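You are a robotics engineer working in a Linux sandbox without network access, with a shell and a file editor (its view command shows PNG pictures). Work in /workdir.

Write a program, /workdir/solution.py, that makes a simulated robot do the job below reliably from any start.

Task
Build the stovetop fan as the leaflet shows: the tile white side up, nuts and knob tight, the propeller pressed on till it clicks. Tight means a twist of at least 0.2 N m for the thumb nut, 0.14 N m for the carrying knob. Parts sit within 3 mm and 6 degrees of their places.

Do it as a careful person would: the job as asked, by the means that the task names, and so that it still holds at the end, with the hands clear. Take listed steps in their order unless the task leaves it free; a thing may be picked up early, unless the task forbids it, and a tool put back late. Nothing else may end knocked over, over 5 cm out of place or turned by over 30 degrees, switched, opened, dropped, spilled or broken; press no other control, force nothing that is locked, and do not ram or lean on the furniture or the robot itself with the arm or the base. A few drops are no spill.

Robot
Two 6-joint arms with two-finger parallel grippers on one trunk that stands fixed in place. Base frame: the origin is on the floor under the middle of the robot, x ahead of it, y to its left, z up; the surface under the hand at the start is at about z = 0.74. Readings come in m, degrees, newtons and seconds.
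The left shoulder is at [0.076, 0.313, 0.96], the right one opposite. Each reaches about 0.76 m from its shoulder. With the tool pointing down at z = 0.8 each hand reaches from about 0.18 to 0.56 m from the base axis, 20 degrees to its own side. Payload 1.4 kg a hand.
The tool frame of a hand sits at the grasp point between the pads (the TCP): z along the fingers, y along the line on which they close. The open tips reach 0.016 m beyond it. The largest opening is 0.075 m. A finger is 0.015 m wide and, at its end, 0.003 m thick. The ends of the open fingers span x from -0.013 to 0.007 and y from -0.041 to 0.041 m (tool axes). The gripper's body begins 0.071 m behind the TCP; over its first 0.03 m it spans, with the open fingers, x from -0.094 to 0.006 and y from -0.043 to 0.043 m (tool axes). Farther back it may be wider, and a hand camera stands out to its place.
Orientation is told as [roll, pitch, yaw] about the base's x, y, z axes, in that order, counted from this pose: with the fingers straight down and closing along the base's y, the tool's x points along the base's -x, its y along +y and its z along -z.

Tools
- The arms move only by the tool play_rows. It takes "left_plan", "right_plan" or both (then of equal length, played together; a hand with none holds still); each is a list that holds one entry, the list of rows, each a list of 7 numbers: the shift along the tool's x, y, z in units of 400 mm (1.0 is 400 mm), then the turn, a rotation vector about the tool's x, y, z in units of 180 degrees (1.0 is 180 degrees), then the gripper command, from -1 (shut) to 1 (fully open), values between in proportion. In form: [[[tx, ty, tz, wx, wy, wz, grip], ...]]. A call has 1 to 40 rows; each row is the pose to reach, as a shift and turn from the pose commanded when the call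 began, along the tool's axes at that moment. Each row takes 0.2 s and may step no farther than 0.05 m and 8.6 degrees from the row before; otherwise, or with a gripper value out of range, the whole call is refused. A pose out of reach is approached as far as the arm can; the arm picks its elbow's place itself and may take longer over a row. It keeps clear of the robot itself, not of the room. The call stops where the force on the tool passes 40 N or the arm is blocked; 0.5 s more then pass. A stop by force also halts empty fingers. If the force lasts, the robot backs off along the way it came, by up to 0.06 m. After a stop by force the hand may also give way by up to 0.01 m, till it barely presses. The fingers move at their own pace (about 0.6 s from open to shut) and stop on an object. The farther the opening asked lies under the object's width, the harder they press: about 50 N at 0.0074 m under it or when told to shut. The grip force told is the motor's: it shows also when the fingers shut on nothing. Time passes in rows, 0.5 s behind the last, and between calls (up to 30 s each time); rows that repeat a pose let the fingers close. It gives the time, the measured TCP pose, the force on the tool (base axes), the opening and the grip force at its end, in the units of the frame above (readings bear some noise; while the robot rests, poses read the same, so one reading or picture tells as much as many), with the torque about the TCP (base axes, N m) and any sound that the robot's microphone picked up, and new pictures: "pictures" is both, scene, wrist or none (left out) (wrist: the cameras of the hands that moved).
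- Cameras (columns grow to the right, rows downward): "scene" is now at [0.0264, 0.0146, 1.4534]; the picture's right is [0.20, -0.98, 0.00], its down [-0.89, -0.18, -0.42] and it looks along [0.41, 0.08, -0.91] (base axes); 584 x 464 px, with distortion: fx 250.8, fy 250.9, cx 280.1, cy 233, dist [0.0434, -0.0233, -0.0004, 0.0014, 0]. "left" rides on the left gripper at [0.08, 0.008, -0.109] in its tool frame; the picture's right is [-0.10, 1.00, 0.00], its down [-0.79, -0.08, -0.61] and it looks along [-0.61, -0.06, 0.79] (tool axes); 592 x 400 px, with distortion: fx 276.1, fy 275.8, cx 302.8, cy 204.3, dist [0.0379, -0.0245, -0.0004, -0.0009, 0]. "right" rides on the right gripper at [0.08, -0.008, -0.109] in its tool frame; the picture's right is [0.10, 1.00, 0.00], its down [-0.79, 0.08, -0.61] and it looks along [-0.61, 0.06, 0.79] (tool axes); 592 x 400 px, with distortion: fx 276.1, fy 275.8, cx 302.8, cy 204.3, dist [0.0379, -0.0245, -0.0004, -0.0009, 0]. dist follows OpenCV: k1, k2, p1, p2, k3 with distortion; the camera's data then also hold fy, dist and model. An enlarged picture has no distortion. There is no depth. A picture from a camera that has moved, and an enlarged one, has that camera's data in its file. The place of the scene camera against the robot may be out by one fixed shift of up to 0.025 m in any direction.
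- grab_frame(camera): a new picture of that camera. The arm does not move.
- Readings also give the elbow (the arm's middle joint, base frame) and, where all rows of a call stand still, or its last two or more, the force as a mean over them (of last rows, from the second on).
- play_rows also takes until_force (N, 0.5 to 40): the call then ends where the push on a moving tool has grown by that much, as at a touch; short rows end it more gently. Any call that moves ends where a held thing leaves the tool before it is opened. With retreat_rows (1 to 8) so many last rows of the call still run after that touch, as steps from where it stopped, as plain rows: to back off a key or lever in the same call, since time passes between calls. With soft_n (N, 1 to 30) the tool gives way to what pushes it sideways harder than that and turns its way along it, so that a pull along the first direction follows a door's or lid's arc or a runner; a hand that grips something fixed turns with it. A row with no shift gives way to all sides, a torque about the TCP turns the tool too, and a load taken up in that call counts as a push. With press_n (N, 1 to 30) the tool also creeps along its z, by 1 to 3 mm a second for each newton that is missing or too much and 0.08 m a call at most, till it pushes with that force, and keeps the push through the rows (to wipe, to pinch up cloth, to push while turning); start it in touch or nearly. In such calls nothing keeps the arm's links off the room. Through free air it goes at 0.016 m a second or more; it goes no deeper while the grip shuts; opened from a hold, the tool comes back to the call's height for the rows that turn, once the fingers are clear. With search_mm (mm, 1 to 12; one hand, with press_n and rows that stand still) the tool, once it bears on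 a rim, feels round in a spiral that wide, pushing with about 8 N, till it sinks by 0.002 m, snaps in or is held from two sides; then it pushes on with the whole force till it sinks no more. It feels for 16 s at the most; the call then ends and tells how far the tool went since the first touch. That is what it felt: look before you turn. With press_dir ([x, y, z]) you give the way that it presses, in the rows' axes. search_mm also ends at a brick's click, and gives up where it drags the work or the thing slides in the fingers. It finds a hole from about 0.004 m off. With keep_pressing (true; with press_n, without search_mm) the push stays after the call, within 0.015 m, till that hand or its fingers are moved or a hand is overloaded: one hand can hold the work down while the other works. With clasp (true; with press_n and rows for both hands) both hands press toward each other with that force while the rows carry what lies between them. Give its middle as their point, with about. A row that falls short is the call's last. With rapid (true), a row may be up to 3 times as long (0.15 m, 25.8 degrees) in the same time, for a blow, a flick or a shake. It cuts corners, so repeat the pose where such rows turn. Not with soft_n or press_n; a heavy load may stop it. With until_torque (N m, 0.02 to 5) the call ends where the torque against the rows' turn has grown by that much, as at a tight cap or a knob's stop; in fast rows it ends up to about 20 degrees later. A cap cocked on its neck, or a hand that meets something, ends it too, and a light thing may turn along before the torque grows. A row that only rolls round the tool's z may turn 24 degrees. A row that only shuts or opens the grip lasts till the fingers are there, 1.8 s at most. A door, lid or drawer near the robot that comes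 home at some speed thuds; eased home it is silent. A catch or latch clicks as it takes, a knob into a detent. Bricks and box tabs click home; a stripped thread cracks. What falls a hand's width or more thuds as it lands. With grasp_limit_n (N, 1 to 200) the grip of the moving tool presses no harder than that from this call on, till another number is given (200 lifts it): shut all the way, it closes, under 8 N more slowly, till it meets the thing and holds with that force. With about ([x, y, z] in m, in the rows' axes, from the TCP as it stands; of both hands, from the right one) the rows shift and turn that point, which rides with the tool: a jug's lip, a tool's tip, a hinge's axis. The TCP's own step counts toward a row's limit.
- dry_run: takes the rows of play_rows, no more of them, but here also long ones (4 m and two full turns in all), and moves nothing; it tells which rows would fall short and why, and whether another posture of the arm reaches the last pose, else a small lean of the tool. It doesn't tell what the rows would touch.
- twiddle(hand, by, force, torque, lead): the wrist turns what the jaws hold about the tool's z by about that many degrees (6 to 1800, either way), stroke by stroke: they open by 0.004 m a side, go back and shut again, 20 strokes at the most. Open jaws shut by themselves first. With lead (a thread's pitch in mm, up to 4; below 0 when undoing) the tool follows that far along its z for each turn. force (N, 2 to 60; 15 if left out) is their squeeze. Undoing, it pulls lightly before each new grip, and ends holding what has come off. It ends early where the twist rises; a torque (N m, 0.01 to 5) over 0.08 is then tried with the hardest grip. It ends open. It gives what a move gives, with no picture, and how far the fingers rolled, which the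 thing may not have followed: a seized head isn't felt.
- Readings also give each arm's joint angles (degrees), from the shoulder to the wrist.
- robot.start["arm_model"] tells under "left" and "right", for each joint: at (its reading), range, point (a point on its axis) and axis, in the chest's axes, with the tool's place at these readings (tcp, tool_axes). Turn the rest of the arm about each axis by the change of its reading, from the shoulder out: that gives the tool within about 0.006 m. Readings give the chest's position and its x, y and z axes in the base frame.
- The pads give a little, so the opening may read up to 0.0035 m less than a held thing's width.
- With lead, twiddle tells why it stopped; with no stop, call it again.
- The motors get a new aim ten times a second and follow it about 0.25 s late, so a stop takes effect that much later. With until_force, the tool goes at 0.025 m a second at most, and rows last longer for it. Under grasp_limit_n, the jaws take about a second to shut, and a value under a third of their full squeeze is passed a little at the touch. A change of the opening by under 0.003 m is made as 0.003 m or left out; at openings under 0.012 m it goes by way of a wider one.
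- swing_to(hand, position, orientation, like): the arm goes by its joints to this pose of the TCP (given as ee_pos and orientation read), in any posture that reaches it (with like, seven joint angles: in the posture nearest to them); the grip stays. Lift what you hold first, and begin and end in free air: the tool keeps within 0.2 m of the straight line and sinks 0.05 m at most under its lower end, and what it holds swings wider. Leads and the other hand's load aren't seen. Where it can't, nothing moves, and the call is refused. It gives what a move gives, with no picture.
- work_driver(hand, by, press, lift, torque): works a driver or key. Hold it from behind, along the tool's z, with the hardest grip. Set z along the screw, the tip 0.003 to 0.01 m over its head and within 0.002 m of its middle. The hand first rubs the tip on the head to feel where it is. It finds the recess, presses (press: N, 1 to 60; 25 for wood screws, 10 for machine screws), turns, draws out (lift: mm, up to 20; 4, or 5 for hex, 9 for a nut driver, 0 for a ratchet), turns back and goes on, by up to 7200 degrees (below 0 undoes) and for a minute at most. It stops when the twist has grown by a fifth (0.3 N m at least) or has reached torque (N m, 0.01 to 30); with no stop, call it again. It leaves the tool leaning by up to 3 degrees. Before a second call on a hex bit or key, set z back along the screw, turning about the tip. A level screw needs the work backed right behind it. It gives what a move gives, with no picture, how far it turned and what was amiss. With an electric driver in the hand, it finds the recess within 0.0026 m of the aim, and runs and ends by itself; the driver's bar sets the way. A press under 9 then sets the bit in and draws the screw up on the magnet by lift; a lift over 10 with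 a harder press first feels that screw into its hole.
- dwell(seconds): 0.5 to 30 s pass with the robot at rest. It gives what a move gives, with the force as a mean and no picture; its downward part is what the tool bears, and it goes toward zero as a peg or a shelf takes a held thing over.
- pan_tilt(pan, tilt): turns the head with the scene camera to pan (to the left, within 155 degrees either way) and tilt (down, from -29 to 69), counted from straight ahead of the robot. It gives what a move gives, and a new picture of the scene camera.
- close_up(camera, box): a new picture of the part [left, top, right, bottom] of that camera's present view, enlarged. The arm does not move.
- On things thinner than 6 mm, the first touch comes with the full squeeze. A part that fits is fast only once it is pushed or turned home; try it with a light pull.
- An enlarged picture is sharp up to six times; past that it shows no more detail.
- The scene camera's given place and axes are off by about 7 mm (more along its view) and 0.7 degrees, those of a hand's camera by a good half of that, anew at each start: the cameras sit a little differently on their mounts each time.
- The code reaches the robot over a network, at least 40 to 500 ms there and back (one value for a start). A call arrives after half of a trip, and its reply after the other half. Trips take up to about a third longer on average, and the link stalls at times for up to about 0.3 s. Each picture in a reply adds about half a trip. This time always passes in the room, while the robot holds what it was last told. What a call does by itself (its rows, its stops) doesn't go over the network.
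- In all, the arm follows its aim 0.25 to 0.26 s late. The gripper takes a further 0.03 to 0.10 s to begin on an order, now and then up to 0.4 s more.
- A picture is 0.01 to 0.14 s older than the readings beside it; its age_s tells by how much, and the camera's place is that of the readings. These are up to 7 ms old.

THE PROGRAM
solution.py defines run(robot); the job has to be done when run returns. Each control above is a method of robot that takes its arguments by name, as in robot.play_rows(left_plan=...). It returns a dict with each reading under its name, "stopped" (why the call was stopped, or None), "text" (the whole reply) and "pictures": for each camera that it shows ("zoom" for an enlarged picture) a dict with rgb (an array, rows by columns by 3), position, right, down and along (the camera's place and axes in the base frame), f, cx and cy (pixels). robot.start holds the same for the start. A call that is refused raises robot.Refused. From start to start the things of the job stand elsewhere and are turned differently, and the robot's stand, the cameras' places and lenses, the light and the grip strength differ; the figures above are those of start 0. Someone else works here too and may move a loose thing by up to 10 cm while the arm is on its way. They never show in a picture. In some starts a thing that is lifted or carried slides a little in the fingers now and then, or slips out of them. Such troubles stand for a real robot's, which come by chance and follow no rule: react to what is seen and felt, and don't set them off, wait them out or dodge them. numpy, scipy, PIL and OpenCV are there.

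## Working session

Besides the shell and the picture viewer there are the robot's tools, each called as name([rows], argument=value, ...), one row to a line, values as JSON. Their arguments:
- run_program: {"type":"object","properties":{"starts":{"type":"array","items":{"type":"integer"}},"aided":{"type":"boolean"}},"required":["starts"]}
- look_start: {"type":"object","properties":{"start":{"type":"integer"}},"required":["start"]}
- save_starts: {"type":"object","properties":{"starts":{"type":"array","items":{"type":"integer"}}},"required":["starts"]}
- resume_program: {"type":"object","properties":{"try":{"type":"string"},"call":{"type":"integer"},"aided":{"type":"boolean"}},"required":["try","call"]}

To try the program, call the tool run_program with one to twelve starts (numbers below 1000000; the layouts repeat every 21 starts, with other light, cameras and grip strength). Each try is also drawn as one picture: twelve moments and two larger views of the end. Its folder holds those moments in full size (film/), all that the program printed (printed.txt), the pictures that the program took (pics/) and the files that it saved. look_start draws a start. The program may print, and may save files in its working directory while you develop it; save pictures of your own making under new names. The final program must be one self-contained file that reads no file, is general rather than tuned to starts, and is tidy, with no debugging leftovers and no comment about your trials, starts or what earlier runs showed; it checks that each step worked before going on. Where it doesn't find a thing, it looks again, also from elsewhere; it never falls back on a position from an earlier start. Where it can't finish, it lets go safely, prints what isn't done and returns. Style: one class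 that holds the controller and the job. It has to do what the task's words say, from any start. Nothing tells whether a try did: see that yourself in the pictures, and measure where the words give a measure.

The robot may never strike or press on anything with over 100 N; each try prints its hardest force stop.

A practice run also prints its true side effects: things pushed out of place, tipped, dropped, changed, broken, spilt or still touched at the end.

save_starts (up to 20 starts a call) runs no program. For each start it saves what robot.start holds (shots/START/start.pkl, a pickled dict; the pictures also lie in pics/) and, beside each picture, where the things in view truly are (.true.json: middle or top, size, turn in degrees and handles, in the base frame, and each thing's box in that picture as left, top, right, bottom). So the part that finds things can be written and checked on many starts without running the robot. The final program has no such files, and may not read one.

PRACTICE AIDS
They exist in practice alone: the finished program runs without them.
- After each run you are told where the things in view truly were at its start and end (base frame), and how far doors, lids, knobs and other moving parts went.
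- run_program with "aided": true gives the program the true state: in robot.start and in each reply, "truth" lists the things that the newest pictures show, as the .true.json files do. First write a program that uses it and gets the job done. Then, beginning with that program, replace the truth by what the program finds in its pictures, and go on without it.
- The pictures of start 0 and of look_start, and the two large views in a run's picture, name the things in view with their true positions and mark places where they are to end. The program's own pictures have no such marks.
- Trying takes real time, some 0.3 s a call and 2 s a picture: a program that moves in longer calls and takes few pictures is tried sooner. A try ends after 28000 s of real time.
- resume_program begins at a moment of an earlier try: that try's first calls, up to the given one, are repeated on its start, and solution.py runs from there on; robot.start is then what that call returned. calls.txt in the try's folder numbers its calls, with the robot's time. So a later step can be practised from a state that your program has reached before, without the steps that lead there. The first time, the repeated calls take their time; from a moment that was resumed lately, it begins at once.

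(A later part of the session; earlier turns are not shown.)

```bash
cd /workdir; cat src/a_geometry.py src/b_shapes.py src/c_parts.py
```

```text
"""Builds the stovetop fan. Lengths are in mm, angles in degrees, poses are 4 x 4 matrices."""
import functools
import itertools
from collections import namedtuple
from types import SimpleNamespace

import cv2
import numpy as np
from scipy.optimize import least_squares
from scipy.spatial import ConvexHull
from scipy.spatial.distance import cdist
from scipy.spatial.transform import Rotation

TABLE = 740.0
X, Y, Z = np.eye(3)


# ---------------------------------------------------------------- poses

def shift(x=0.0, y=0.0, z=0.0):
    pose = np.eye(4)
    pose[:3, 3] = x, y, z
    return pose


def turn(axis, degrees):
    return from_twist(np.r_[0, 0, 0, np.asarray(axis, float) * degrees])


def from_twist(twist):
    """The pose that a shift and a rotation vector stand for."""
    pose = shift(*twist[:3])
    pose[:3, :3] = cv2.Rodrigues(np.radians(twist[3:]))[0]
    return pose


def to_twist(pose):
    return np.r_[pose[:3, 3], Rotation.from_matrix(pose[:3, :3]).as_rotvec(degrees=True)]


def inv(pose):
    return np.linalg.inv(pose)


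def apply(pose, points):
    return np.asarray(points, float) @ pose[:3, :3].T + pose[:3, 3]


def unit(vectors):
    vectors = np.asarray(vectors, float)
    return vectors / (np.linalg.norm(vectors, axis=-1, keepdims=True) + 1e-12)


def wrap(degrees, period=360.0):
    return (degrees + period / 2) % period - period / 2


def heading(vector):
    return float(np.degrees(np.arctan2(vector[1], vector[0])))


def angle_between(a, b):
    return float(np.degrees(np.arccos(np.clip(unit(a) @ unit(b), -1, 1))))


def align(a, b):
    """The smallest rotation that takes direction a to direction b."""
    return turn(unit(np.cross(a, b)), angle_between(a, b))


def standing(x, y, yaw, z=TABLE):
    return shift(x, y, z) @ turn(Z, yaw)


def upright(pose, z=None):
    """The pose without its tilt."""
    return standing(*pose[:2, 3], heading(pose[:3, 0]), pose[2, 3] if z is None else z)


def blend(a, b, share):
    """The pose that lies the given share of the way from a to b."""
    return a @ from_twist(to_twist(inv(a) @ b) * share)
# ---------------------------------------------------------------- shapes
# A shape holds convex solids (as planes, for what hides what) and points on its edges. Each edge
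# point has a tangent, the normals of its two faces, a weight, the share of that weight which is
# left when both faces show, and a colour cue: the weights on log R, G and B whose sum is greater
# inside the outline than outside.

ANY, DARK, LIGHT, WARM = (0, 0, 0), (-.3, -.4, -.3), (1, -.3, -.3), (1, -.5, -.5)
EDGE_FIELDS = ("point", "tangent", "face1", "face2", "crease", "weight", "cue")


def circle(radius, x=0.0, y=0.0):
    angles = np.radians(np.arange(0, 360, 4))
    return np.c_[x + radius * np.cos(angles), y + radius * np.sin(angles)]


def rectangle(x0, x1, y0, y1):
    return np.array([[x0, y0], [x1, y0], [x1, y1], [x0, y1]], float)


def rounded(corners, radius):
    """A convex counter-clockwise outline with its corners rounded off."""
    corners, points = np.asarray(corners, float), []
    for before, corner, after in zip(np.roll(corners, 1, 0), corners, np.roll(corners, -1, 0)):
        a, b = unit(corner - before), unit(after - corner)
        bend = np.radians(wrap(heading(b) - heading(a)))
        centre = corner - a * radius * np.tan(bend / 2) + radius * np.array([-a[1], a[0]])
        angles = np.radians(heading(a) - 90) + np.linspace(0, bend, 7)
        points += list(centre + radius * np.c_[np.cos(angles), np.sin(angles)])
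    return np.array(points)


def edge_points(point, tangent, face1, face2, weight, cue, crease=.4):
    count = len(point)
    values = (point, tangent, face1, face2, crease, weight, cue)
    widths = (3, 3, 3, 3, 0, 0, 3)
    shape = {name: np.broadcast_to(np.asarray(value, float), (count, 3) if width else (count,))
             for name, value, width in zip(EDGE_FIELDS, values, widths)}
    return dict(shape, solids=[])


NOTHING = edge_points(np.zeros((0, 3)), X, X, X, 0, ANY)


def outline_sides(outline):
    sides = np.roll(outline, -1, 0) - outline
    along = np.c_[unit(sides), np.zeros(len(sides))]
    return np.linalg.norm(sides, axis=1), along, np.cross(along, Z)


def rim(outline, z, step, weight=1.0, cue=ANY, up=1, hole=False, crease=.4):
    """The edge where an outline's wall meets a flat face that looks up or down."""
    lengths, along, outward = outline_sides(outline)
    ends = np.cumsum(lengths)
    count = max(6, int(ends[-1] / step + .37))
    way = (np.arange(count) + .5) * ends[-1] / count
    k = np.searchsorted(ends, way)
    point = np.c_[outline[k], np.full(count, z)] + along[k] * (way - ends[k] + lengths[k])[:, None]
    return edge_points(point, along[k], up * Z, outward[k] * (-1 if hole else 1), weight, cue, crease)


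def solid(outline, z0, z1):
    """A convex prism that hides things but has no edges to look for."""
    coarse = outline[::max(1, len(outline) // 14)]
    outward = outline_sides(coarse)[2]
    planes = np.c_[outward, -np.sum(outward[:, :2] * coarse, 1)]
    return dict(NOTHING, solids=[np.r_[planes, [[0, 0, 1, -z1], [0, 0, -1, z0]]]])


def prism(outline, z0, z1, step, top=1.0, bottom=1.0, sides=1.0, cue=ANY):
    """A convex prism; top, bottom and sides tell how much these edges count."""
    parts = [solid(outline, z0, z1)]
    if top:
        parts.append(rim(outline, z1, step, top, cue))
    if bottom:
        parts.append(rim(outline, z0, step, bottom, cue, up=-1))
    if sides:
        outward = outline_sides(outline)[2]
        count = max(1, int((z1 - z0) / step + .37))
        heights = z0 + (np.arange(count) + .5) * (z1 - z0) / count
        k = np.repeat(np.arange(len(outline)), count)
        face1, face2 = outward[k - 1], outward[k]
        parts.append(edge_points(np.c_[outline[k], np.tile(heights, len(outline))], Z, face1, face2,
                                 sides, cue, crease=.4 * (np.sum(face1 * face2, 1) < .85)))
    return union(*parts)


def lathe(profile, step, cue):
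    """A turned shape from its profile: radius, height, and how much that edge counts as an outline and
    as a crease. The profile runs from the underside outward and up."""
    profile, ring = np.array(profile, float), circle(1)
    out = np.c_[ring, np.zeros(len(ring))]
    slopes = unit(np.diff(np.r_[[[0, profile[0, 1]]], profile[:, :2], [[0, profile[-1, 1]]]], axis=0))
    faces = [out * up - Z * outward for outward, up in slopes]
    parts = []
    for (radius, z, weight, crease), below, above in zip(profile, faces, faces[1:]):
        k = np.linspace(0, len(ring), min(len(ring), int(6.3 * radius / step)), endpoint=False).astype(int)
        if weight:
            parts.append(edge_points(out[k] * radius + Z * z, np.cross(Z, out[k]), below[k], above[k], weight, cue, crease))
    for a, b in zip(profile, profile[1:]):
        if abs(a[0] - b[0]) < .01:
            parts.append(prism(circle(a[0]), a[1], b[1], step, 0, 0, min(a[2], b[2]), cue))
        elif b[1] - a[1] > .3:
            parts.append(hull(np.r_[out[::6] * a[0] + Z * a[1], out[::6] * b[0] + Z * b[1]]))
    return union(*parts)


def hull(corners):
    """The convex solid round some corners, with the planes of the box round them."""
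    box = np.c_[np.r_[np.eye(3), -np.eye(3)], np.r_[-np.max(corners, 0), np.min(corners, 0)]]
    return dict(NOTHING, solids=[np.unique(np.r_[ConvexHull(corners).equations, box].round(6), axis=0)])


def rounded_box(halves, radius, step, cue):
    parts = []
    for k in range(3):
        a, b, c = np.roll(halves, -k)
        edges = prism(rounded(rectangle(-a, a, -b, b), radius), radius - c, c - radius, step, 0, 0, cue=cue)
        parts.append(moved(edges, turn(unit([1, 1, 1]), 120 * k)))
    return union(*parts)


def union(*shapes):
    merged = {name: np.concatenate([shape[name] for shape in shapes]) for name in EDGE_FIELDS}
    return dict(merged, solids=[planes for shape in shapes for planes in shape["solids"]])


def moved(shape, pose):
    turned = {name: shape[name] @ pose[:3, :3].T for name in ("tangent", "face1", "face2")}
    return dict(shape, **turned, point=apply(pose, shape["point"]),
                solids=[planes @ inv(pose) for planes in shape["solids"]])


def hidden(points, eye, solids, margin):
    """Which points lie behind one of the solids, each grown by the margin."""
    result = np.zeros(len(points), bool)
    for planes in solids:
        start = points @ planes[:, :3].T + planes[:, 3] - margin
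        rate = (eye - points) @ planes[:, :3].T
        crossing = -start / np.where(np.abs(rate) < 1e-9, 1e-9, rate)
        enter = np.where(rate < 0, crossing, 0).max(1)
        leave = np.where(rate >= 0, crossing, 1).min(1)
        result |= np.maximum(enter, 0) < np.minimum(leave, 1)
    return result
# ---------------------------------------------------------------- the parts
# Each part's origin is on its underside; the front of the fan is -y.

def square(half):
    return rectangle(-half, half, -half, half)


def foot_shape():
    base = rounded([(64.9, 49.8), (-64.9, 49.8), (-64.9, -30.2), (-40, -86.9), (40, -86.9), (64.9, -30.2)], 13.7)
    ring = union(rim(circle(23.1), 7.7, 2, .6, up=-1), rim(circle(23.1), 11.9, 2, .6, crease=1),
                 rim(circle(20.5), 12.6, 2, .6, hole=True, crease=1))
    return union(prism(base, 0, 7.3, 3, cue=DARK), solid(rectangle(-24, 24, -15, 15), 8, 66),
                 solid(rectangle(-38, 38, -15, 15), 8, 16), solid(rectangle(-36, 36, -15, 15), 56, 66),
                 prism(rectangle(-74.7, 74.7, -25.6, 25.6), 66.3, 73.4, 2.5, cue=DARK),
                 *[prism(circle(3, x), 73.4, 102, 1.5, top=0, bottom=0, cue=LIGHT) for x in (-60, 60)],
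                 rim(square(23.7), 76, 3, .3), rim(square(23.7), 73.4, 3, .3, up=-1), rim(square(20.7), 76, 3, .3, hole=True),
                 moved(ring, shift(y=-58)))


def block_shape():
    fins = [rim(rectangle(x - 1.2, x + 1.2, -25.9, 25.9), 87.7, 3, .5) for x in np.linspace(-22.7, 22.7, 7)]
    lips = [prism(rectangle(x - 3.8, x + 3.8, -32.7, -29.8), 39.5, 67.6, 2, bottom=0, cue=DARK) for x in (-19.4, 19.4)]
    walls = [solid(rectangle(x - 2, x + 2, -29.9, -25.9), 39.5, 65.6) for x in (-21.4, 21.4)]
    return union(prism(rectangle(-75, 75, -26, 26), 0, 6.4, 2.5, bottom=.3, sides=.3),
                 *[rim(circle(3.5, x), 6.4, 1.2, hole=True) for x in (-60, 60)],
                 prism(rectangle(-23.9, 23.9, -25.9, 25.9), 6.4, 87.4, 3, top=0, bottom=0, sides=.4), *fins,
                 prism(rectangle(-23.8, 23.8, -9, 9), 87.7, 91.4, 2, bottom=0, sides=0),
                 prism(circle(2.9), 91.4, 100, 1.5, top=0, bottom=0, sides=.4), *lips, *walls,
                 prism(rectangle(-23.4, 23.4, -32.6, -25.9), 36, 39.5, 2, cue=DARK))


def pocket_evidence(block, pose, picture, blockers):
    """Above zero if the picture shows the block's pocket where this pose has it, below zero if it does not."""
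    pose = fit_pose(block, pose, [picture], leeway([3, 3, 3, 1, 1, 2]), blockers, 1.5)[0]
    edges = visible_edges(block, pose, picture, blockers)
    edges["offset"], edges["merit"] = edge_candidates(picture, edges, 4)
    trust = match_edges(edges, edges["pixel"], np.hypot(.6, .15 * edges["scale"]))[1]
    telling = (edges["point"][:, 1] < -26.5) & (np.abs(block["tangent"][edges["index"], 2]) < .5)
    return (trust - .37) @ (edges["weight"] * telling)


def motor_shape():
    shaft = union(prism(circle(1.9), 29, 42.7, 1, top=.3, bottom=0, sides=.3), rim(circle(5), 29, 1, .5))
    return union(prism(rectangle(-18.9, 18.9, -3, 0), .5, 29.5, 1.2, top=.6, bottom=0, sides=.15),
                 moved(rounded_box([14.8, 12, 15], 2.5, 1.2, WARM), shift(0, -15, 15)),
                 moved(shaft, shift(z=15) @ turn(X, 90)))


def propeller_shape():
    side = np.c_[[10, 25, 40, 52, 64, 74, 78, 79.2], [5.5, 10.8, 16.5, 19.2, 17.9, 15.5, 10.1, 5]]
    blade = prism(np.r_[side * [1, -1], side[::-1]], -.5, .5, 3, sides=0, cue=WARM)
    blade = moved(dict(blade, crease=0 * blade["crease"]), shift(z=7.4) @ turn(X, 17.6))
    return union(*[moved(blade, turn(Z, angle)) for angle in (0, 90, 180, 270)],
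                 prism(circle(10.4), 0, 25.5, 1, top=0, bottom=.3, cue=DARK),
                 rim(circle(10.4), 25.5, 1, cue=DARK, crease=0), rim(circle(6.5), 29.3, 1, .5, cue=DARK, crease=0))


def kind(shape, colour, spread, size, middle, period, width, grip, floor, azimuths=range(0, 360, 15), pad=(0, 0, 11),
         slack=(2.5, 4), widest=None, weight=0, stand_off=0, nearer=0):
    """A kind of part. It shows as a patch of that colour and size round its middle, and looks the
    same after a turn by its period (0: any turn). It is that wide where it is gripped (or widest,
    if the fingers meet a flange), with the tool's point pad at its point grip, the finger tips above
    its floor, from one of the azimuths; a sloping tool stands off by so much for each degree. It counts
    as seated if it is shifted and tilted by less than the slack. It hides its stud from the camera,
    and so finds it that much nearer than it seems."""
    gripped = np.linalg.norm(shape["point"][:, :2] - grip[:2], axis=1) < width / 2 + 1
    return SimpleNamespace(shape=shape, colour=colour, spread=spread, size=size, middle=np.array(middle, float),
                           period=period, width=width, grip=grip, floor=floor, azimuths=azimuths, pad=np.array(pad),
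                           slack=slack, keyed=len(azimuths) <= 4, opening=min(75, width + 30),
                           widest=widest or width, weight=weight, top=shape["point"][gripped, 2].max(),
                           stand_off=stand_off, nearer=nearer, rest=np.eye(4), onto=None, white=colour == WHITE or None)


WHITE, BRASS = (.29, -.03, .5), (.52, .6, -.05)
KINDS = {
    "foot": kind(foot_shape(), (.33, -.04, -.85), (.15, .12, .3), 110, (0, -8, 40), 360,
                 51.4, (0, 0, 70), 50, (0, 180), (-4, 0, 3), weight=5.5, stand_off=1 / 3),
    "propeller": kind(propeller_shape(), BRASS, (.15, .2, .45), 150, (0, 0, 8), 90, 20.8, (0, 0, 21), 13),
    "block": kind(block_shape(), (.36, .07, .05), (.15, .15, .3), 100, (0, 0, 35), 360,
                  49.8, (0, 0, 79), 70, (0, 90, 180, 270), (-2, 0, 7), weight=3),
    "motor": kind(motor_shape(), (1.07, .08, -.5), (.25, .15, .4), 34, (0, -14, 20), 360,
                  30, (0, -18, 15), 4, (90,), (0, 0, 10), widest=38),
    "tile": kind(union(prism(square(20.1), 9.5, 10.2, 1.5, bottom=0, sides=0, cue=LIGHT),
                       prism(square(19.8), 0.3, 6.6, 1.5, top=0, cue=WARM), solid(square(19), 6, 9.5)),
                 WHITE, (.15, .12, .25), 40, (0, 0, 9), 90, 40, (0, 0, 7), 4.5, (0, 90, 180, 270), slack=(2.3, 2.5)),
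    "thermometer": kind(union(lathe([(18.5, 0, .7, 0), (19, 1, 1, .5), (19, 12.7, 1, .7), (17.6, 14.25, 1, .7)], 1.5, WARM),
                              rim(circle(16.3), 14.5, 1.2, 1.5, cue=LIGHT, crease=.7)),
                        WHITE, (.18, .18, .25), 34, (0, 0, 14), 0, 38, (0, 0, 9), 3.7),
    "knob": kind(lathe([(9, 0, 1, .4), (9, 9.6, 1, .1), (14.9, 13.5, 1, .3), (14.9, 25.1, 1, .15), (8, 28.9, .6, 0)], 1, WARM),
                 (.5, .25, .15), (.13, .13, .3), 32, (0, 0, 21), 0, 30, (0, 0, 18), 12, slack=(2.8, 9)),
    "spacer": kind(union(prism(circle(10.95), .3, 9.5, .9, cue=WARM), rim(circle(3.45), 9.5, .9, hole=True)),
                   (.78, .43, -.2), (.13, .15, .3), 22, (0, 0, 7), 0, 22, (0, 0, 7), 2),
    "nut": kind(union(prism(circle(13.5), 4.05, 13.05, 1, cue=WARM), rim(circle(3.15), 14.15, .7, hole=True),
                      prism(circle(7.65), 0, 2.5, 1, top=0, cue=WARM), rim(circle(3.4), 0, .7, hole=True, up=-1)),
                BRASS, (.2, .27, .45), 27, (0, 0, 11), 0, 26.7, (0, 0, 8), 3, range(0, 360, 10), slack=(2.8, 9),
                nearer=1.3),
}


def tipped(base, rest, onto=None, period=360):
    """A kind of part as it lies after a fall, turned by rest. Tipped by a quarter turn toward its x,
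    it comes to lie as the kind onto, or else upright."""
    rest = shift(*-apply(rest, base.grip)[:2], -apply(rest, base.shape["point"])[:, 2].min()) @ rest
    shape = moved(base.shape, rest)
    middle = shape["point"].mean(0) * [period == 360, period == 360, 1.3]
    grip, azimuths = (-2 * X, (0, 180)) if period == 360 else (2 * Z, base.azimuths)
    fallen = kind(shape, (.55, .3, -.2), (.45, .5, .7), base.size, middle, period, base.width, apply(rest, base.grip) + grip,
                  2.5, azimuths, base.pad, widest=base.widest, weight=base.weight)
    fallen.rest, fallen.onto, fallen.white = rest, onto or base, False if base.white and period < 360 else None
    return fallen


def ways_to_lie(name):
    """A part upright, and as it may lie after a fall."""
    base, back = KINDS[name], turn(Y, -90)
    if name == "block":
        return [base, *[tipped(base, back @ turn(Z, yaw)) for yaw in (90, -90)]]
    if name == "motor":
        flat = tipped(base, back @ turn(Z, 90))
        return [base, flat, tipped(base, turn(Y, -100) @ turn(Z, 90) @ flat.rest, flat)]
    if name in ("foot", "propeller"):
        return [base]
    on_edge = tipped(base, back)
    return [base, on_edge] + [tipped(base, back @ back, on_edge, base.period)] * (name != "spacer")


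LYING = {name: ways_to_lie(name) for name in KINDS}
Way = namedtuple("Way", "side azimuth tilt")    # a way to grip a part


def grasp(kind, way):
    """The tool's pose in a part's frame when it grips the part."""
    spot = shift(*kind.grip) @ turn(Z, way.azimuth) @ shift(-kind.stand_off * way.tilt)
    pose = spot @ pointing(0, way.tilt) @ shift(*-kind.pad)
    return shift(z=max(0, kind.floor - apply(pose, [[7, 0, 16], [-4.3, 0, 16]])[:, 2].min())) @ pose


def centred(in_hand, hold):
    """A part's pose in the hand once the pads have drawn it to their middle and square to them."""
    return from_twist(to_twist(in_hand @ hold) * [1, 0, 1, 0, 1, 0]) @ inv(hold)


def backed(tool):
    """The pose from which the tool comes to a grip."""
    return shift(z=20) @ tool @ shift(z=-20)


def is_seated(kind, error, travel=0):
    """Whether a part that is this far off its seat sits in it; it may be higher or lower by the travel."""
    (x, y, z), (shifted, tilted) = error[:3, 3], kind.slack
    return np.linalg.norm([x, y, max(0, abs(z) - travel)]) < shifted and angle_between(error[:3, 2], Z) < tilted
```

```bash
cd /workdir; cat src/d_vision.py src/p_job.py
```

```text
# ---------------------------------------------------------------- seeing

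def camera_pose(raw):
    pose = shift(*np.asarray(raw["position"]) * 1000)
    pose[:3, :3] = Rotation.from_matrix(np.array([raw["right"], raw["down"], raw["along"]], float).T).as_matrix()
    return pose


def make_picture(raw):
    """A picture without distortion, with its camera's pose and, as seen from that, the solids of the hands."""
    rgb, f = np.ascontiguousarray(raw["rgb"]), raw["f"]
    if "dist" in raw:
        lens = np.array([[f, 0, raw["cx"]], [0, raw["fy"], raw["cy"]], [0, 0, 1]])
        ideal = np.array([[f, 0, raw["cx"]], [0, f, raw["cy"]], [0, 0, 1]])
        maps = cv2.initUndistortRectifyMap(lens, np.asarray(raw["dist"], float), None, ideal,
                                           rgb.shape[1::-1], cv2.CV_32FC1)
        rgb = cv2.remap(rgb, *maps, cv2.INTER_CUBIC, borderMode=cv2.BORDER_REPLICATE)
    return {"image": cv2.GaussianBlur(rgb.astype(np.float32), (0, 0), .8), "pose": camera_pose(raw), "f": f,
            "centre": np.array([raw["cx"], raw["cy"]]), "size": np.array(rgb.shape[1::-1]), "hands": []}


def project(picture, points):
    local = apply(inv(picture["pose"]), points)
    depth = np.maximum(local[..., 2], 1.0)
    return picture["centre"] + picture["f"] * local[..., :2] / depth[..., None], depth


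def sight_line(picture, pixel):
    local = np.r_[(np.asarray(pixel) - picture["centre"]) / picture["f"], 1]
    return unit(picture["pose"][:3, :3] @ local)


def is_white(picture, point):
    """Whether the level face round a point is white rather than brass or copper."""
    pixels = project(picture, point + np.pad(circle(6), ((0, 0), (0, 1))))[0][None].astype(np.float32)
    red, _, blue = np.median(cv2.remap(picture["image"], pixels, None, cv2.INTER_LINEAR)[0], 0)
    return red < 1.5 * blue


def visible_edges(shape, pose, picture, blockers=()):
    """The shape's edge points that the picture should show, with their outward image normals."""
    eye = apply(inv(pose), picture["pose"][:3, 3])
    view = unit(eye - shape["point"])
    facing1, facing2 = np.sum(view * shape["face1"], 1), np.sum(view * shape["face2"], 1)
    outline = (facing1 > 0) != (facing2 > 0)
    k = np.flatnonzero(outline | ((facing1 > 0) & (shape["crease"] > 0)))
    world = apply(pose, shape["point"][k])
    pixel, depth = project(picture, world)
    keep = (depth > 20) & np.all((pixel > 3) & (pixel < picture["size"] - 4), 1)
    keep[keep] = ~hidden(shape["point"][k[keep]], eye, shape["solids"], -.2)
    keep[keep] = ~hidden(world[keep], picture["pose"][:3, 3], blockers, 1.0)
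    keep[keep] = ~hidden(apply(inv(picture["pose"]), world[keep]), np.zeros(3), picture["hands"], 1.0)
    k, world, pixel, depth = k[keep], world[keep], pixel[keep], depth[keep]
    along = project(picture, world + .1 * shape["tangent"][k] @ pose[:3, :3].T)[0] - pixel
    normal = unit(along[:, ::-1] * [1, -1])
    out = np.where(outline[k, None], shape["face1"][k] + shape["face2"][k], shape["face2"][k])
    outward = project(picture, world + .1 * out @ pose[:3, :3].T)[0] - pixel
    normal *= np.where(np.sum(normal * outward, 1) < 0, -1, 1)[:, None]
    foreshortening = np.minimum(1, np.linalg.norm(along, axis=1) * depth / (.1 * picture["f"]))
    weight = shape["weight"][k] * foreshortening * np.where(outline[k], 1, shape["crease"][k])
    return {"index": k, "point": shape["point"][k], "pixel": pixel, "normal": normal,
            "scale": picture["f"] / depth, "weight": weight, "outline": outline[k],
            "cue": shape["cue"][k] * outline[k, None]}


def edge_candidates(picture, edges, reach):
    """The strongest colour steps within reach (pixels) across each edge point: offsets and merits."""
    offsets = np.arange(-int(reach) - 2, int(reach) + 3, dtype=float)
    normal, profile = edges["normal"], 0
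    for aside in (-3, -1.5, 0, 1.5, 3):
        spots = (edges["pixel"] + aside * normal[:, ::-1] * [1, -1])[:, None] + offsets[:, None] * normal[:, None]
        profile = profile + cv2.remap(picture["image"], spots.astype(np.float32), None, cv2.INTER_LINEAR,
                                      borderMode=cv2.BORDER_REPLICATE) / 5
    step = np.linalg.norm(profile[:, 2:] - profile[:, :-2], axis=2)
    logs = np.log(profile + 12)
    against = np.einsum("nkc,nc->nk", logs[:, 2:] - logs[:, :-2], edges["cue"])[:, 1:-1] > .004
    left, middle, right = step[:, :-2], step[:, 1:-1], step[:, 2:]
    contrast = middle / (profile[:, 2:-2].mean(2) + 40)
    merit = contrast ** 2 / (contrast ** 2 + .07 ** 2) * (1 + np.minimum(contrast, 1)) / 2
    merit *= (middle >= left) & (middle > right) & ~against
    where = offsets[2:-2] + np.clip(.5 * (right - left) / np.maximum(2 * middle - left - right, 1e-6), -.5, .5)
    best = np.argsort(-merit, 1)[:, :4]
    return np.take_along_axis(where, best, 1), np.take_along_axis(merit, best, 1)


def match_edges(edges, pixel, spread):
    """How far across each edge its likely candidate lies, and how sure that is."""
    gaps = edges["offset"] - np.sum((pixel - edges["pixel"]) * edges["normal"], 1)[:, None]
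    odds = edges["merit"] ** 1.5 * np.exp(-.5 * (gaps / spread[:, None]) ** 2)
    total = odds.sum(1)
    return np.sum(odds * gaps, 1) / (total + 1e-12), total / (total + .06)


def edge_jacobian(picture, pose, edges):
    """How the edge points move across their edges (pixels) with a twist of the pose."""
    to_camera = inv(picture["pose"]) @ pose
    local = apply(to_camera, edges["point"])
    normal = edges["normal"]
    pull = np.c_[normal, -np.sum(normal * local[:, :2], 1) / local[:, 2]] * (picture["f"] / local[:, 2:])
    pull = pull @ to_camera[:3, :3]
    return np.c_[pull, np.cross(edges["point"], pull) * np.pi / 180]


def leeway(spreads, frame=np.eye(4)):
    """The stiffness that holds a fit at its expected pose: the spreads tell how far a frame that
    rides on the shape may shift and turn along its own axes."""
    axes = frame[:3, :3].T
    lever = axes @ np.cross(np.eye(3), frame[:3, 3]).T * np.pi / 180
    scaled = np.block([[axes, lever], [np.zeros((3, 3)), axes]]) / np.asarray(spreads, float)[:, None]
    return scaled.T @ scaled


def fit_pose(shape, pose, pictures, stiffness, blockers=(), reach=3.0, expected=None):
    """Draws the shape's edges onto those in the pictures. Gives the pose and the share of edges found."""
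    expected = pose if expected is None else expected
    quality = 0.0
    for spread in (reach / 2, reach / 4, reach / 8, 0, 0):
        seen = []
        for picture in pictures:
            edges = visible_edges(shape, pose, picture, blockers)
            if len(edges["index"]) >= 6:
                edges["spread"] = np.hypot(.6, max(spread, .15) * edges["scale"])
                edges["offset"], edges["merit"] = edge_candidates(picture, edges, 2 + 2.2 * edges["spread"].max())
                seen.append((picture, edges))
        if not seen:
            return pose, 0.0
        for _ in range(4):
            matrix, vector = stiffness.copy(), stiffness @ to_twist(inv(pose) @ expected)
            found = total = 0.0
            for picture, edges in seen:
                gap, trust = match_edges(edges, project(picture, apply(pose, edges["point"]))[0], edges["spread"])
                jacobian = edge_jacobian(picture, pose, edges)
                weight = .4 * trust * edges["weight"] / edges["spread"] ** 2
                matrix += jacobian.T @ (jacobian * weight[:, None])
                vector += jacobian.T @ (gap * weight)
                found += trust @ edges["weight"]
                total += edges["weight"].sum()
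            pose = pose @ from_twist(np.linalg.solve(matrix, vector))
            quality = found / (total + 3)
    return pose, quality


def slide_scores(shape, pose, picture, blockers, reach):
    """How well the shape's edges meet the picture's for shifts across the view of up to reach."""
    edges = visible_edges(shape, pose, picture, blockers)
    if len(edges["index"]) < 6:
        return []
    keep = np.unique(np.linspace(0, len(edges["index"]) - 1, 160).astype(int))
    edges = {name: value[keep] for name, value in edges.items()}
    scale = np.median(edges["scale"])
    stride = int(np.clip(round(reach * scale / 14), 2, 6))
    if ("slopes", stride) not in picture:
        logs = np.log(cv2.GaussianBlur(picture["image"], (0, 0), .55 * stride) + 25) * stride ** .7
        picture["slopes", stride] = np.stack([np.gradient(logs, axis=1), np.gradient(logs, axis=0)], 2)
    count = int(reach * scale / stride) + 1
    line = np.arange(-count, count + 1) * stride
    spots = np.rint(edges["pixel"]).astype(int)
    columns = np.clip(spots[:, 0, None, None] + line[None, None, :], 0, picture["size"][0] - 1)
    rows = np.clip(spots[:, 1, None, None] + line[None, :, None], 0, picture["size"][1] - 1)
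    slopes = picture["slopes", stride][rows, columns]
    normal = edges["normal"].astype(np.float32)[:, None, None, :, None]
    across = (slopes * normal).sum(3)
    along = (slopes * normal[:, :, :, ::-1] * np.float32([[1], [-1]])).sum(3)
    strength = np.maximum(0, np.linalg.norm(across, axis=3) - 1.5 * np.linalg.norm(along, axis=3))
    strength *= np.einsum("nrcj,nj->nrc", across, edges["cue"]) < .003
    scores = np.tensordot(edges["weight"], strength / (strength + .05), 1) / (edges["weight"].sum() + 3)
    peaks = np.argwhere(scores >= cv2.dilate(scores, np.ones((3, 3))))
    peaks = sorted(peaks, key=lambda peak: -scores[tuple(peak)])[:3]
    axes = picture["pose"][:3, :2]
    return [(scores[r, c], shift(*axes @ line[[c, r]] / scale) @ pose) for r, c in peaks]


def search_pose(shape, guesses, pictures, stiffness, blockers=(), reach=10.0, tries=4, level=None):
    """Finds the shape near one of the guessed poses: gives its pose and the share of edges found.
    With a level, the shape is expected at that height."""
    starts = [start for guess in guesses for start in slide_scores(shape, guess, pictures[0], blockers, reach)]
    starts.sort(key=lambda start: -start[0])
    fits = []
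    for _, pose in starts[:tries]:
        if level is not None:
            ray = pose[:3, 3] - pictures[0]["pose"][:3, 3]
            pose = shift(*ray * (level - pose[2, 3]) / min(ray[2], -1)) @ pose
        fits.append(fit_pose(shape, pose, pictures, stiffness, blockers))
    return max(fits, key=lambda fit: fit[1], default=(guesses[0], 0.0))


# ---------------------------------------------------------------- the table seen from above

MAP_CORNER = np.array([880, 640])
MAP_POINTS = np.dstack([*(MAP_CORNER[:, None, None] - np.mgrid[:680, :1280]), np.full((680, 1280), TABLE + 10)])


def table_map(pictures):
    """The pictures as one map, a pixel a millimetre, of red over green, green over blue and
    brightness, each counted from the table's colour."""
    colours = np.zeros(MAP_POINTS.shape, np.float32)
    for picture in pictures:
        pixels = project(picture, MAP_POINTS)[0].astype(np.float32)
        inside = np.all((pixels > 1) & (pixels < picture["size"] - 2), 2)
        colours[inside] = cv2.remap(picture["image"], pixels, None, cv2.INTER_LINEAR)[inside]
    logs = np.log(colours + 10)
    logs -= np.median(logs[200:, 200:-200][colours[200:, 200:-200].any(2)], 0)
    return np.dstack([logs[..., 0] - logs[..., 1], logs[..., 1] - logs[..., 2], logs[..., 1]])


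def largest_patch(mask):
    """The convex outline, in pixels, of a mask's largest patch."""
    outlines = cv2.findContours(mask.astype(np.uint8), cv2.RETR_EXTERNAL, cv2.CHAIN_APPROX_SIMPLE)[0]
    return cv2.convexHull(max(outlines, key=cv2.contourArea))[:, 0] if outlines else np.zeros((1, 2), np.int32)


def colour_spots(chart, allowed, colour, spread, size, count):
    """The points of the map round which a patch of that size best shows the colour."""
    likeness = np.exp(-.5 * np.sum(((chart - colour) / spread) ** 2, 2)) * allowed * (chart[..., 0] > .12)
    score = cv2.GaussianBlur(likeness.astype(np.float32), (0, 0), size / 3)
    spots = []
    for _ in range(count):
        row, column = np.unravel_index(np.argmax(score), score.shape)
        if score[row, column] > .04:
            spots.append(MAP_POINTS[row, column])
        cv2.circle(score, (int(column), int(row)), int(size), 0, -1)
    return spots


def map_pixels(points, eye):
    """Where points show on the map that is made from pictures taken at the eye."""
    rays = points - eye
    flat = eye[:2] + rays[:, :2] * ((TABLE + 10 - eye[2]) / rays[:, 2:])
    return np.rint(MAP_CORNER - flat)[:, ::-1].astype(np.int32)
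    # ------------------------------------------------------------ the job

    def get_ready(self):
        """Finds out where the cameras and the tools truly are, and where the parts lie."""
        for arm in self.arms.values():
            self.find_mount(arm)
        self.cameras["scene"] = make_picture(self.call("pan_tilt", pan=0, tilt=55)["pictures"]["scene"])
        self.survey()
        if self.foot.pose is None:
            self.search(self.foot)
        self.calibrate()
        self.survey()

    def choose(self, name):
        """The loose part of that name that lies on the fan already, or else nearest to it."""
        return min((part for part in self.parts if part.name == name),
                   key=lambda part: np.inf if part.pose is None else np.linalg.norm((part.pose - self.foot.pose)[:2, 3]))

    def review(self, part, seat, travel):
        """After a setback: looks whether a part that was let go on the fan, or may be lost, sits in its place."""
        seat = seat @ shift(z=travel / 2)
        error = self.measure(None, part, seat)
        part.pose, part.fitted = (None, False) if error is None else (self.foot.pose @ seat @ error, True)
        return part.fitted and is_seated(part.kind, error, travel / 2)

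    def fit(self, name, seat, place, *details, torque=0, site=SITE):
        """Places a part of that name by the given means, tightens it if it has a thread, checks it, and
        counts it to the fan from then on."""
        fan, part, arm, travel = self.foot, self.choose(name), None, THREAD if torque else 0
        doubtful = part.fitted or part.pose is None or self.setbacks % 4 == 3
        if not (doubtful and self.review(part, seat, travel)):
            self.shove(site)
            if not part.fitted:
                self.make_ready(part)
            part.height, part.twist = travel, 0
            arm = place(part, seat @ shift(z=travel), *details)
            if torque:
                self.confirm(arm, part, seat @ shift(z=travel))
        if torque:
            arm = self.screw_down(part, seat, torque)
        self.seats[name] = self.confirm(arm, part, seat)
        fan.shape = union(fan.shape, moved(part.shape, self.seats[name]))
        self.parts = [other for other in self.parts if other is not part]
        self.screwed += [(part, seat, torque)] * bool(torque)

    def retighten(self, count):
        """Tries so many of the parts that were screwed on first, as later work may have eased them."""
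        self.shove(SITE)
        for part, seat, torque in self.screwed[:count]:
            self.screw_down(part, seat, torque)

    def steps(self):
        """The leaflet's steps, by name."""
        def spacer(x):
            self.fit("spacer", shift(x, 0, 74), self.insert, 29, (0, 10, 20))

        def nut(x):
            self.fit("nut", shift(x, 0, 90.6), self.insert, 7, (30, 35, 40), [self.front.side], 2.5, torque=.43)

        def propeller():
            self.fit("propeller", self.seats["motor"] @ shift(0, -31.5, 15) @ turn(X, 90), self.press_on, site=ABEAM)
            self.foot.shape = union(self.foot.shape, moved(PROPELLER_ROOM, self.seats["propeller"]))

        return {
            "finding the parts": self.get_ready,
            "the foot": self.set_up_foot,
            "the thermometer": lambda: self.fit("thermometer", shift(0, -58, 8), self.lean_in, 5, (35, 40), 7, 1, -Y),
            "the tile": lambda: self.fit("tile", shift(0, 0, 73.4), self.lean_in, 2.9, (0, 10, 20), 4.5, -3.5),
            "the first spacer": lambda: spacer(60),
            "the second spacer": lambda: spacer(-60),
            "the finned block": lambda: self.fit("block", shift(0, 0, 84), self.insert, 19, (0, 10, 20), [self.rear.side]),
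            "the first thumb nut": lambda: nut(-60),
            "the second thumb nut": lambda: nut(60),
            "the check of the first nut": lambda: self.retighten(1),
            "the knob": lambda: self.fit("knob", self.seats["block"] @ shift(z=91.5), self.insert, 3.2, (0, 10),
                                         SIDES, 2.5, torque=.34),
            "the motor": lambda: self.fit("motor", self.seats["block"] @ shift(0, -26.4, 39.6), self.slot_in, 28.2, (40, 45)),
            "the propeller": propeller,
            "the last check of the nuts": lambda: self.retighten(2),
        }

    def free_hands(self):
        """Puts down what the hands hold, and draws them back."""
        self.viewers = []
        for arm in self.arms.values():
            part = arm.load
            self.ease(arm)
            if part is not None and arm.width < 3:
                part.pose, part.hand, arm.load, arm.sag = None, None, None, arm.bare_sag
        for arm in sorted(self.arms.values(), key=lambda arm: arm.load is None):
            if arm.load is not None:
                self.slide(arm, shift(*35 * (self.tool(arm) @ arm.load.in_hand)[:3, 2]) @ self.tool(arm), free=False)
            elif self.room(arm)(arm.q) < 20 or self.tool(arm)[2, 3] < TABLE + 120:
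                self.grip(arm, min(OPEN, arm.width + 12))
                self.withdraw(arm)
        for arm in self.arms.values():
            if arm.load is not None:
                self.park(self.other(arm))
                self.put(arm.load, self.plan_hop(arm.load, [arm.load.way])[1])

    def attempt(self, task):
        """Does a task; after a setback, frees the hands, looks round and tries again. Tells whether it worked."""
        for self.setbacks in range(8):
            try:
                if self.setbacks:
                    self.free_hands()
                    self.survey()
                task()
                return True
            except (Setback, self.robot.Refused, ArithmeticError, LookupError, TypeError, ValueError, cv2.error) as setback:
                print(f"setback: {setback}")
                self.fallen.add(self.handled)
        return False

    def clear_away(self):
        self.free_hands()
        for arm in self.arms.values():
            self.park(arm)

    def build(self):
        left = self.steps()
        for name, step in list(left.items()):
            if not self.attempt(step):
                break
            del left[name]
        self.attempt(self.clear_away)
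        print("not done: " + ", ".join(left) if left else "the fan is built")


def run(robot):
    FanBuilder(robot).build()
```

```bash
cd /workdir; grep -nE "STEP|setback|SEARCH|EXAMINE|SPOT|RECOG|SURVEY|thermometer" runs/073_start18/log.txt | head -70 | cut -c1-220; ls runs/073_start18 runs/073_start18/pics | head -60
```

```text
1:[0 0s] STEP 0 finding the parts cpu 1
18:[28 19s]   fit thermometer q=0.31 at [796.41 176.72 720.01] yaw 5.0 tilt 0.2 d [-10.32  -3.27 -19.99  -0.14  -0.16   4.96]
19:[29 19s]   fit thermometer q=0.25 at [781.06  72.98 734.02] yaw 2.4 tilt 0.1 d [-12.75   8.34  -5.98   0.03  -0.05   2.43]
20:[30 19s]   fit thermometer q=0.28 at [776.99 107.71 739.63] yaw -0.3 tilt 0.3 d [-19.8    9.26  -0.37   0.24  -0.24  -0.34]
21:[31 19s]   fit thermometer q=0.30 at [787.74 174.74 728.18] yaw -1.9 tilt 0.2 d [ 13.82   3.7  -11.82  -0.07  -0.14  -1.94]
69:[81 132s]   fit thermometer q=0.29 at [774.06 180.72 739.37] yaw -5.3 tilt 0.2 d [-28.69  -8.23  -0.63  -0.17  -0.06  -5.29]
70:[81 132s]   fit thermometer- q=0.50 at [767.1  198.56 740.23] yaw -84.0 tilt 0.5 d [ 25.84 -12.41   0.23  -0.41   0.46  95.98]
71:[81 132s]   fit thermometer-- q=0.30 at [785.53 182.35 739.72] yaw 0.4 tilt 0.1 d [-22.35  -7.87  -0.28   0.11   0.01   0.41]
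72:[82 132s]   fit thermometer q=0.26 at [773.01  79.68 739.62] yaw 2.1 tilt 0.2 d [-21.78   9.08  -0.38   0.04  -0.15   2.07]
73:[82 132s]   fit thermometer- q=0.33 at [776.17  89.42 740.04] yaw -87.0 tilt 0.2 d [  8.93 -19.88   0.04  -0.14   0.15  92.96]
74:[82 132s]   fit thermometer-- q=0.37 at [776.11  79.83 740.23] yaw -0.3 tilt 0.1 d [-23.76   8.75   0.23   0.08  -0.12  -0.32]
75:[83 132s]   fit thermometer q=0.26 at [785.52 115.45 740.7 ] yaw 4.3 tilt 0.2 d [-23.19   3.07   0.7    0.18  -0.06   4.25]
76:[83 132s]   fit thermometer- q=0.33 at [775.88  89.28 740.02] yaw -86.8 tilt 0.3 d [22.94 21.42  0.02 -0.23  0.21 93.24]
77:[83 132s]   fit thermometer-- q=0.18 at [841.85 120.3  740.54] yaw -0.1 tilt 0.1 d [27.96  7.17  0.54  0.12 -0.02 -0.07]
78:[84 132s]   fit thermometer q=0.28 at [774.41 114.73 738.17] yaw 0.6 tilt 0.3 d [-2.48 14.3  -1.83  0.23 -0.23  0.64]
79:[84 132s]   fit thermometer- q=0.33 at [776.29  89.48 740.07] yaw -86.9 tilt 0.2 d [-8.83  9.46  0.07 -0.17  0.19 93.12]
80:[84 132s]   fit thermometer-- q=0.41 at [777.13 115.02 739.14] yaw -2.0 tilt 0.1 d [-4.72 13.91 -0.86  0.1  -0.08 -2.01]
81:[85 132s]   fit thermometer q=0.33 at [792.48 148.86 740.27] yaw -0.7 tilt 0.2 d [-24.19  -8.27   0.27  -0.15  -0.05  -0.66]
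82:[85 132s]   fit thermometer- q=0.50 at [822.04 159.13 736.58] yaw 166.3 tilt 0.3 d [-15.38  -4.34  -3.42   0.02   0.31 -13.75]
83:[85 132s]   fit thermometer-- q=0.47 at [829.74 161.07 739.99] yaw 8.3 tilt 0.2 d [ 7.85  2.88 -0.01  0.16  0.    8.35]
84:[86 132s]   fit thermometer q=0.39 at [777.72 147.66 738.35] yaw -9.5 tilt 0.3 d [-5.14  1.47 -1.65  0.27  0.09 -9.52]
85:[86 132s]   fit thermometer- q=0.45 at [768.41 144.87 738.49] yaw -155.4 tilt 0.0 d [ 4.93 -0.87 -1.51 -0.01  0.03 24.58]
86:[86 132s]   fit thermometer-- q=0.43 at [791.13 149.38 741.03] yaw 2.3 tilt 0.1 d [ 3.27  2.22  1.03 -0.01 -0.05  2.35]
87:[87 132s]   fit thermometer q=0.27 at [772.56 114.84 740.39] yaw -3.2 tilt 0.2 d [ 7.61 -2.5   0.39  0.19 -0.1  -3.25]
88:[87 132s]   fit thermometer- q=0.31 at [761.74 113.1  740.3 ] yaw 5.0 tilt 0.1 d [  -6.04    2.49    0.3     0.07    0.03 -175.02]
89:[87 132s]   fit thermometer-- q=0.39 at [776.94 114.99 739.02] yaw -2.0 tilt 0.2 d [ 7.1  -3.15 -0.98  0.15 -0.09 -2.02]
90:[88 132s]   fit thermometer q=0.31 at [773.08 180.76 738.9 ] yaw 2.6 tilt 0.2 d [ 8.12  5.74 -1.1  -0.01 -0.23  2.62]
91:[88 132s]   fit thermometer- q=0.50 at [766.77 198.35 740.41] yaw -84.2 tilt 0.5 d [-11.07 -25.92   0.41  -0.33   0.47  95.82]
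92:[88 132s]   fit thermometer-- q=0.34 at [775.85 180.2  740.19] yaw -0.2 tilt 0.2 d [ 6.01  4.    0.19  0.15 -0.03 -0.19]
96:[89 132s] STEP 1 the foot cpu 83
175:[170 320s] STEP 2 the thermometer cpu 107
176:[170 320s] EXAMINE thermometer
178:[172 328s]   fit thermometer q=0.16 at [785.12 150.39 741.28] yaw 0.8 tilt 0.1 d [-63.29 -28.39   1.28  -0.07   0.04   0.81]
179:[172 328s]   fit thermometer- q=0.34 at [819.13 181.78 744.3 ] yaw -172.7 tilt 0.1 d [-10.41 -31.35   4.3   -0.01   0.08   7.27]
180:[172 328s]   fit thermometer-- q=0.22 at [810.1  148.38 741.14] yaw 0.5 tilt 0.3 d [-56.93 -43.19   1.14   0.3   -0.14   0.51]
181:[172 328s] setback: the thermometer is not where it seemed to be @ attempt/<lambda>/fit/make_ready/examine
197:[199 342s]   fit thermometer q=0.67 at [578.92 329.14 742.12] yaw 0.4 tilt 0.1 d [-4.02 -3.    2.12 -0.05  0.13  0.37]
198:[199 342s]   fit thermometer- q=0.53 at [571.31 324.87 741.45] yaw -153.1 tilt 0.7 d [ 4.99  2.3   1.45  0.06 -0.67 26.89]
199:[199 342s]   fit thermometer-- q=0.66 at [578.34 328.78 741.64] yaw 3.7 tilt 0.2 d [-8.29 -5.61  1.64 -0.11  0.17  3.73]
200:[199 342s] EXAMINE thermometer
202:[201 369s]   fit thermometer q=0.60 at [575.79 335.29 739.52] yaw -0.3 tilt 0.4 d [-5.52  6.16 -0.48  0.29 -0.31 -0.26]
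203:[201 369s]   fit thermometer- q=0.37 at [570.79 336.21 740.27] yaw -0.5 tilt 0.5 d [  0.17  -7.     0.27   0.83  -0.08 179.48]
204:[201 369s]   fit thermometer-- q=0.63 at [575.08 335.23 738.76] yaw 5.7 tilt 0.4 d [-11.6    6.13  -1.24  -0.02   0.44   5.74]
206:[203 374s]   fit thermometer q=0.60 at [577.11 336.18 739.07] yaw -4.9 tilt 0.5 d [-3.65  8.67 -0.93 -0.26 -0.41 -4.88]
207:[203 374s]   fit thermometer- q=0.51 at [580.05 333.93 723.4 ] yaw 140.0 tilt 0.3 d [ -6.86   1.86 -16.6    0.15   0.29 -40.  ]
208:[203 374s]   fit thermometer-- q=0.74 at [576.31 336.94 738.62] yaw -7.6 tilt 0.4 d [-8.58 13.16 -1.38  0.29  0.24 -7.58]
210:[205 380s]   fit thermometer q=0.63 at [577.35 331.52 739.45] yaw -2.5 tilt 0.7 d [-3.52  0.98 -0.55  0.62 -0.33 -2.53]
211:[205 380s]   fit thermometer- q=0.37 at [574.14 329.18 739.38] yaw 37.2 tilt 0.6 d [  -1.42   -5.64   -0.62    0.75    0.33 -142.77]
212:[205 380s]   fit thermometer-- q=0.62 at [576.36 330.81 739.3 ] yaw 5.8 tilt 0.2 d [-8.91 -2.89 -0.7   0.07  0.17  5.84]
213:[205 380s] PICK thermometer ('left', 0, 20) [577.35 331.52]
215:[208 388s]   fit thermometer q=0.58 at [577.78 335.15 739.94] yaw -2.5 tilt 0.8 d [ 0.27  3.65  0.45 -0.07 -0.28 -0.  ]
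217:[210 389s]   fit thermometer q=0.58 at [577.64 335.26 738.74] yaw -2.5 tilt 0.4 d [-0.16  0.08 -1.2  -0.19  0.48 -0.  ]
219:[212 392s]   fit thermometer q=0.68 at [577.33 334.62 739.08] yaw -2.5 tilt 0.9 d [-0.28 -0.65  0.34  0.09 -0.6  -0.  ]
221:[214 393s]   fit thermometer q=0.68 at [577.47 334.71 739.38] yaw -2.5 tilt 0.9 d [ 0.14  0.11  0.3  -0.03 -0.08 -0.  ]
223:[216 395s]   fit thermometer q=0.68 at [577.32 335.11 739.25] yaw -2.5 tilt 0.9 d [-0.17  0.39 -0.13  0.01  0.04 -0.  ]
224:[218 397s]   fit thermometer q=0.66 at [576.61 334.89 740.11] yaw -2.9 tilt 0.7 d [-0.5   0.1   1.06  0.54 -0.72 -0.2 ]
225:[218 397s]   fit thermometer q=0.66 at [576.62 334.91 740.11] yaw -2.9 tilt 0.8 d [-0.49  0.12  1.06  0.58 -0.73 -0.21]
226:[218 397s]   fit thermometer q=0.66 at [576.54 334.98 740.19] yaw -2.9 tilt 0.8 d [-0.58  0.19  1.14  0.71 -0.73 -0.23]
227:[219 400s]     mv l thermometer d [-0.1 -5.3 -1.8  7.1 -0.  -0.1] err [ 0.04  0.46  0.42 -0.3   0.    0.03] mm [-2.2 -0.5 -6. ] F [ 1.3  0.2 -1. ] sag [ 0.1  0.4  0.2 -0.   0.   0.1]
228:[220 400s]   fit thermometer q=0.67 at [570.55 334.27 783.46] yaw -2.8 tilt 0.1 d [ 0.31 -0.02 -0.27 -0.01 -0.01  0.  ]
229:[221 405s]     mv l thermometer d [ 25.2 -23.3  44.9 -21.6   2.2   6.5] err [-0.24 -0.09 -0.02  0.22 -0.15 -0.52] mm [0.1 1.7 0.5] F [1.3 0.  0.3] sag [0.1 0.4 0.2 0.1 0.  0.1]
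230:[222 405s]   fit thermometer q=0.65 at [419.78 161.66 770.81] yaw -21.5 tilt 0.0 d [-0.05 -0.01  0.06 -0.01 -0.08  0.  ]
231:[223 408s]     mv l thermometer d [ 0.3  3.7  1.1 -4.9  0.2  0.5] err [-0.05 -0.23  0.11 -0.15  0.24 -0.07] mm [1.  0.8 1.2] F [-0.5 -0.1  0. ] sag [0.1 0.3 0.3 0.  0.  0.1]
232:[224 410s]     mv l thermometer d [ 0.1  1.8  0.3 -1.8 -0.2  0.1] err [-0.12 -0.68 -0.18  0.78  0.1  -0.13] mm [0.8 1.  4.4] F [-0.6  0.1  2.4] sag [0.1 0.3 0.3 0.  0.  0.1]
234:[228 413s]   fit thermometer q=0.60 at [421.51 161.33 741.89] yaw -21.2 tilt 1.2 d [ 0.53  0.51  1.89 -0.37 -1.17  0.  ]
235:[228 413s] PICK thermometer ('right', 30, 40) [421.51 161.33]
238:[232 429s]   fit thermometer q=0.74 at [424.73 163.28 745.23] yaw -21.2 tilt 0.8 d [2.37 2.96 3.31 1.18 1.34 0.  ]
240:[234 431s]   fit thermometer q=0.75 at [424.57 163.38 745.37] yaw -21.2 tilt 0.9 d [-0.19  0.04  0.14  0.06  0.13  0.  ]
242:[236 434s]   fit thermometer q=0.83 at [424.45 163.04 745.45] yaw -21.2 tilt 0.9 d [ 0.01 -0.36  0.08 -0.05  0.12 -0.  ]
243:[238 436s]   fit thermometer q=0.82 at [424.01 163.54 745.81] yaw -21.3 tilt 1.1 d [-0.03  0.36  0.46  1.2   0.65 -0.48]
runs/073_start18:
calls.txt
film
film.png
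fits
fits.pkl
kd.pkl
log.txt
mv.pkl
pics
printed.txt
s0.pkl
s1.pkl
s10.pkl
s11.pkl
s12.pkl
s13.pkl
s2.pkl
s3.pkl
s4.pkl
s5.pkl
s6.pkl
s7.pkl
s8.pkl
s9.pkl
solution.py

runs/073_start18/pics:
000_left.json
000_left.png
000_right.json
000_right.png
000_scene.json
000_scene.png
003_zoom.json
003_zoom.png
007_zoom.json
007_zoom.png
008_scene.json
008_scene.png
012_zoom.json
012_zoom.png
013_zoom.json
013_zoom.png
014_zoom.json
014_zoom.png
015_zoom.json
015_zoom.png
016_zoom.json
016_zoom.png
017_zoom.json
017_zoom.png
018_zoom.json
018_zoom.png
019_zoom.json
019_zoom.png
020_zoom.json
020_zoom.png
021_zoom.json
021_zoom.png
```

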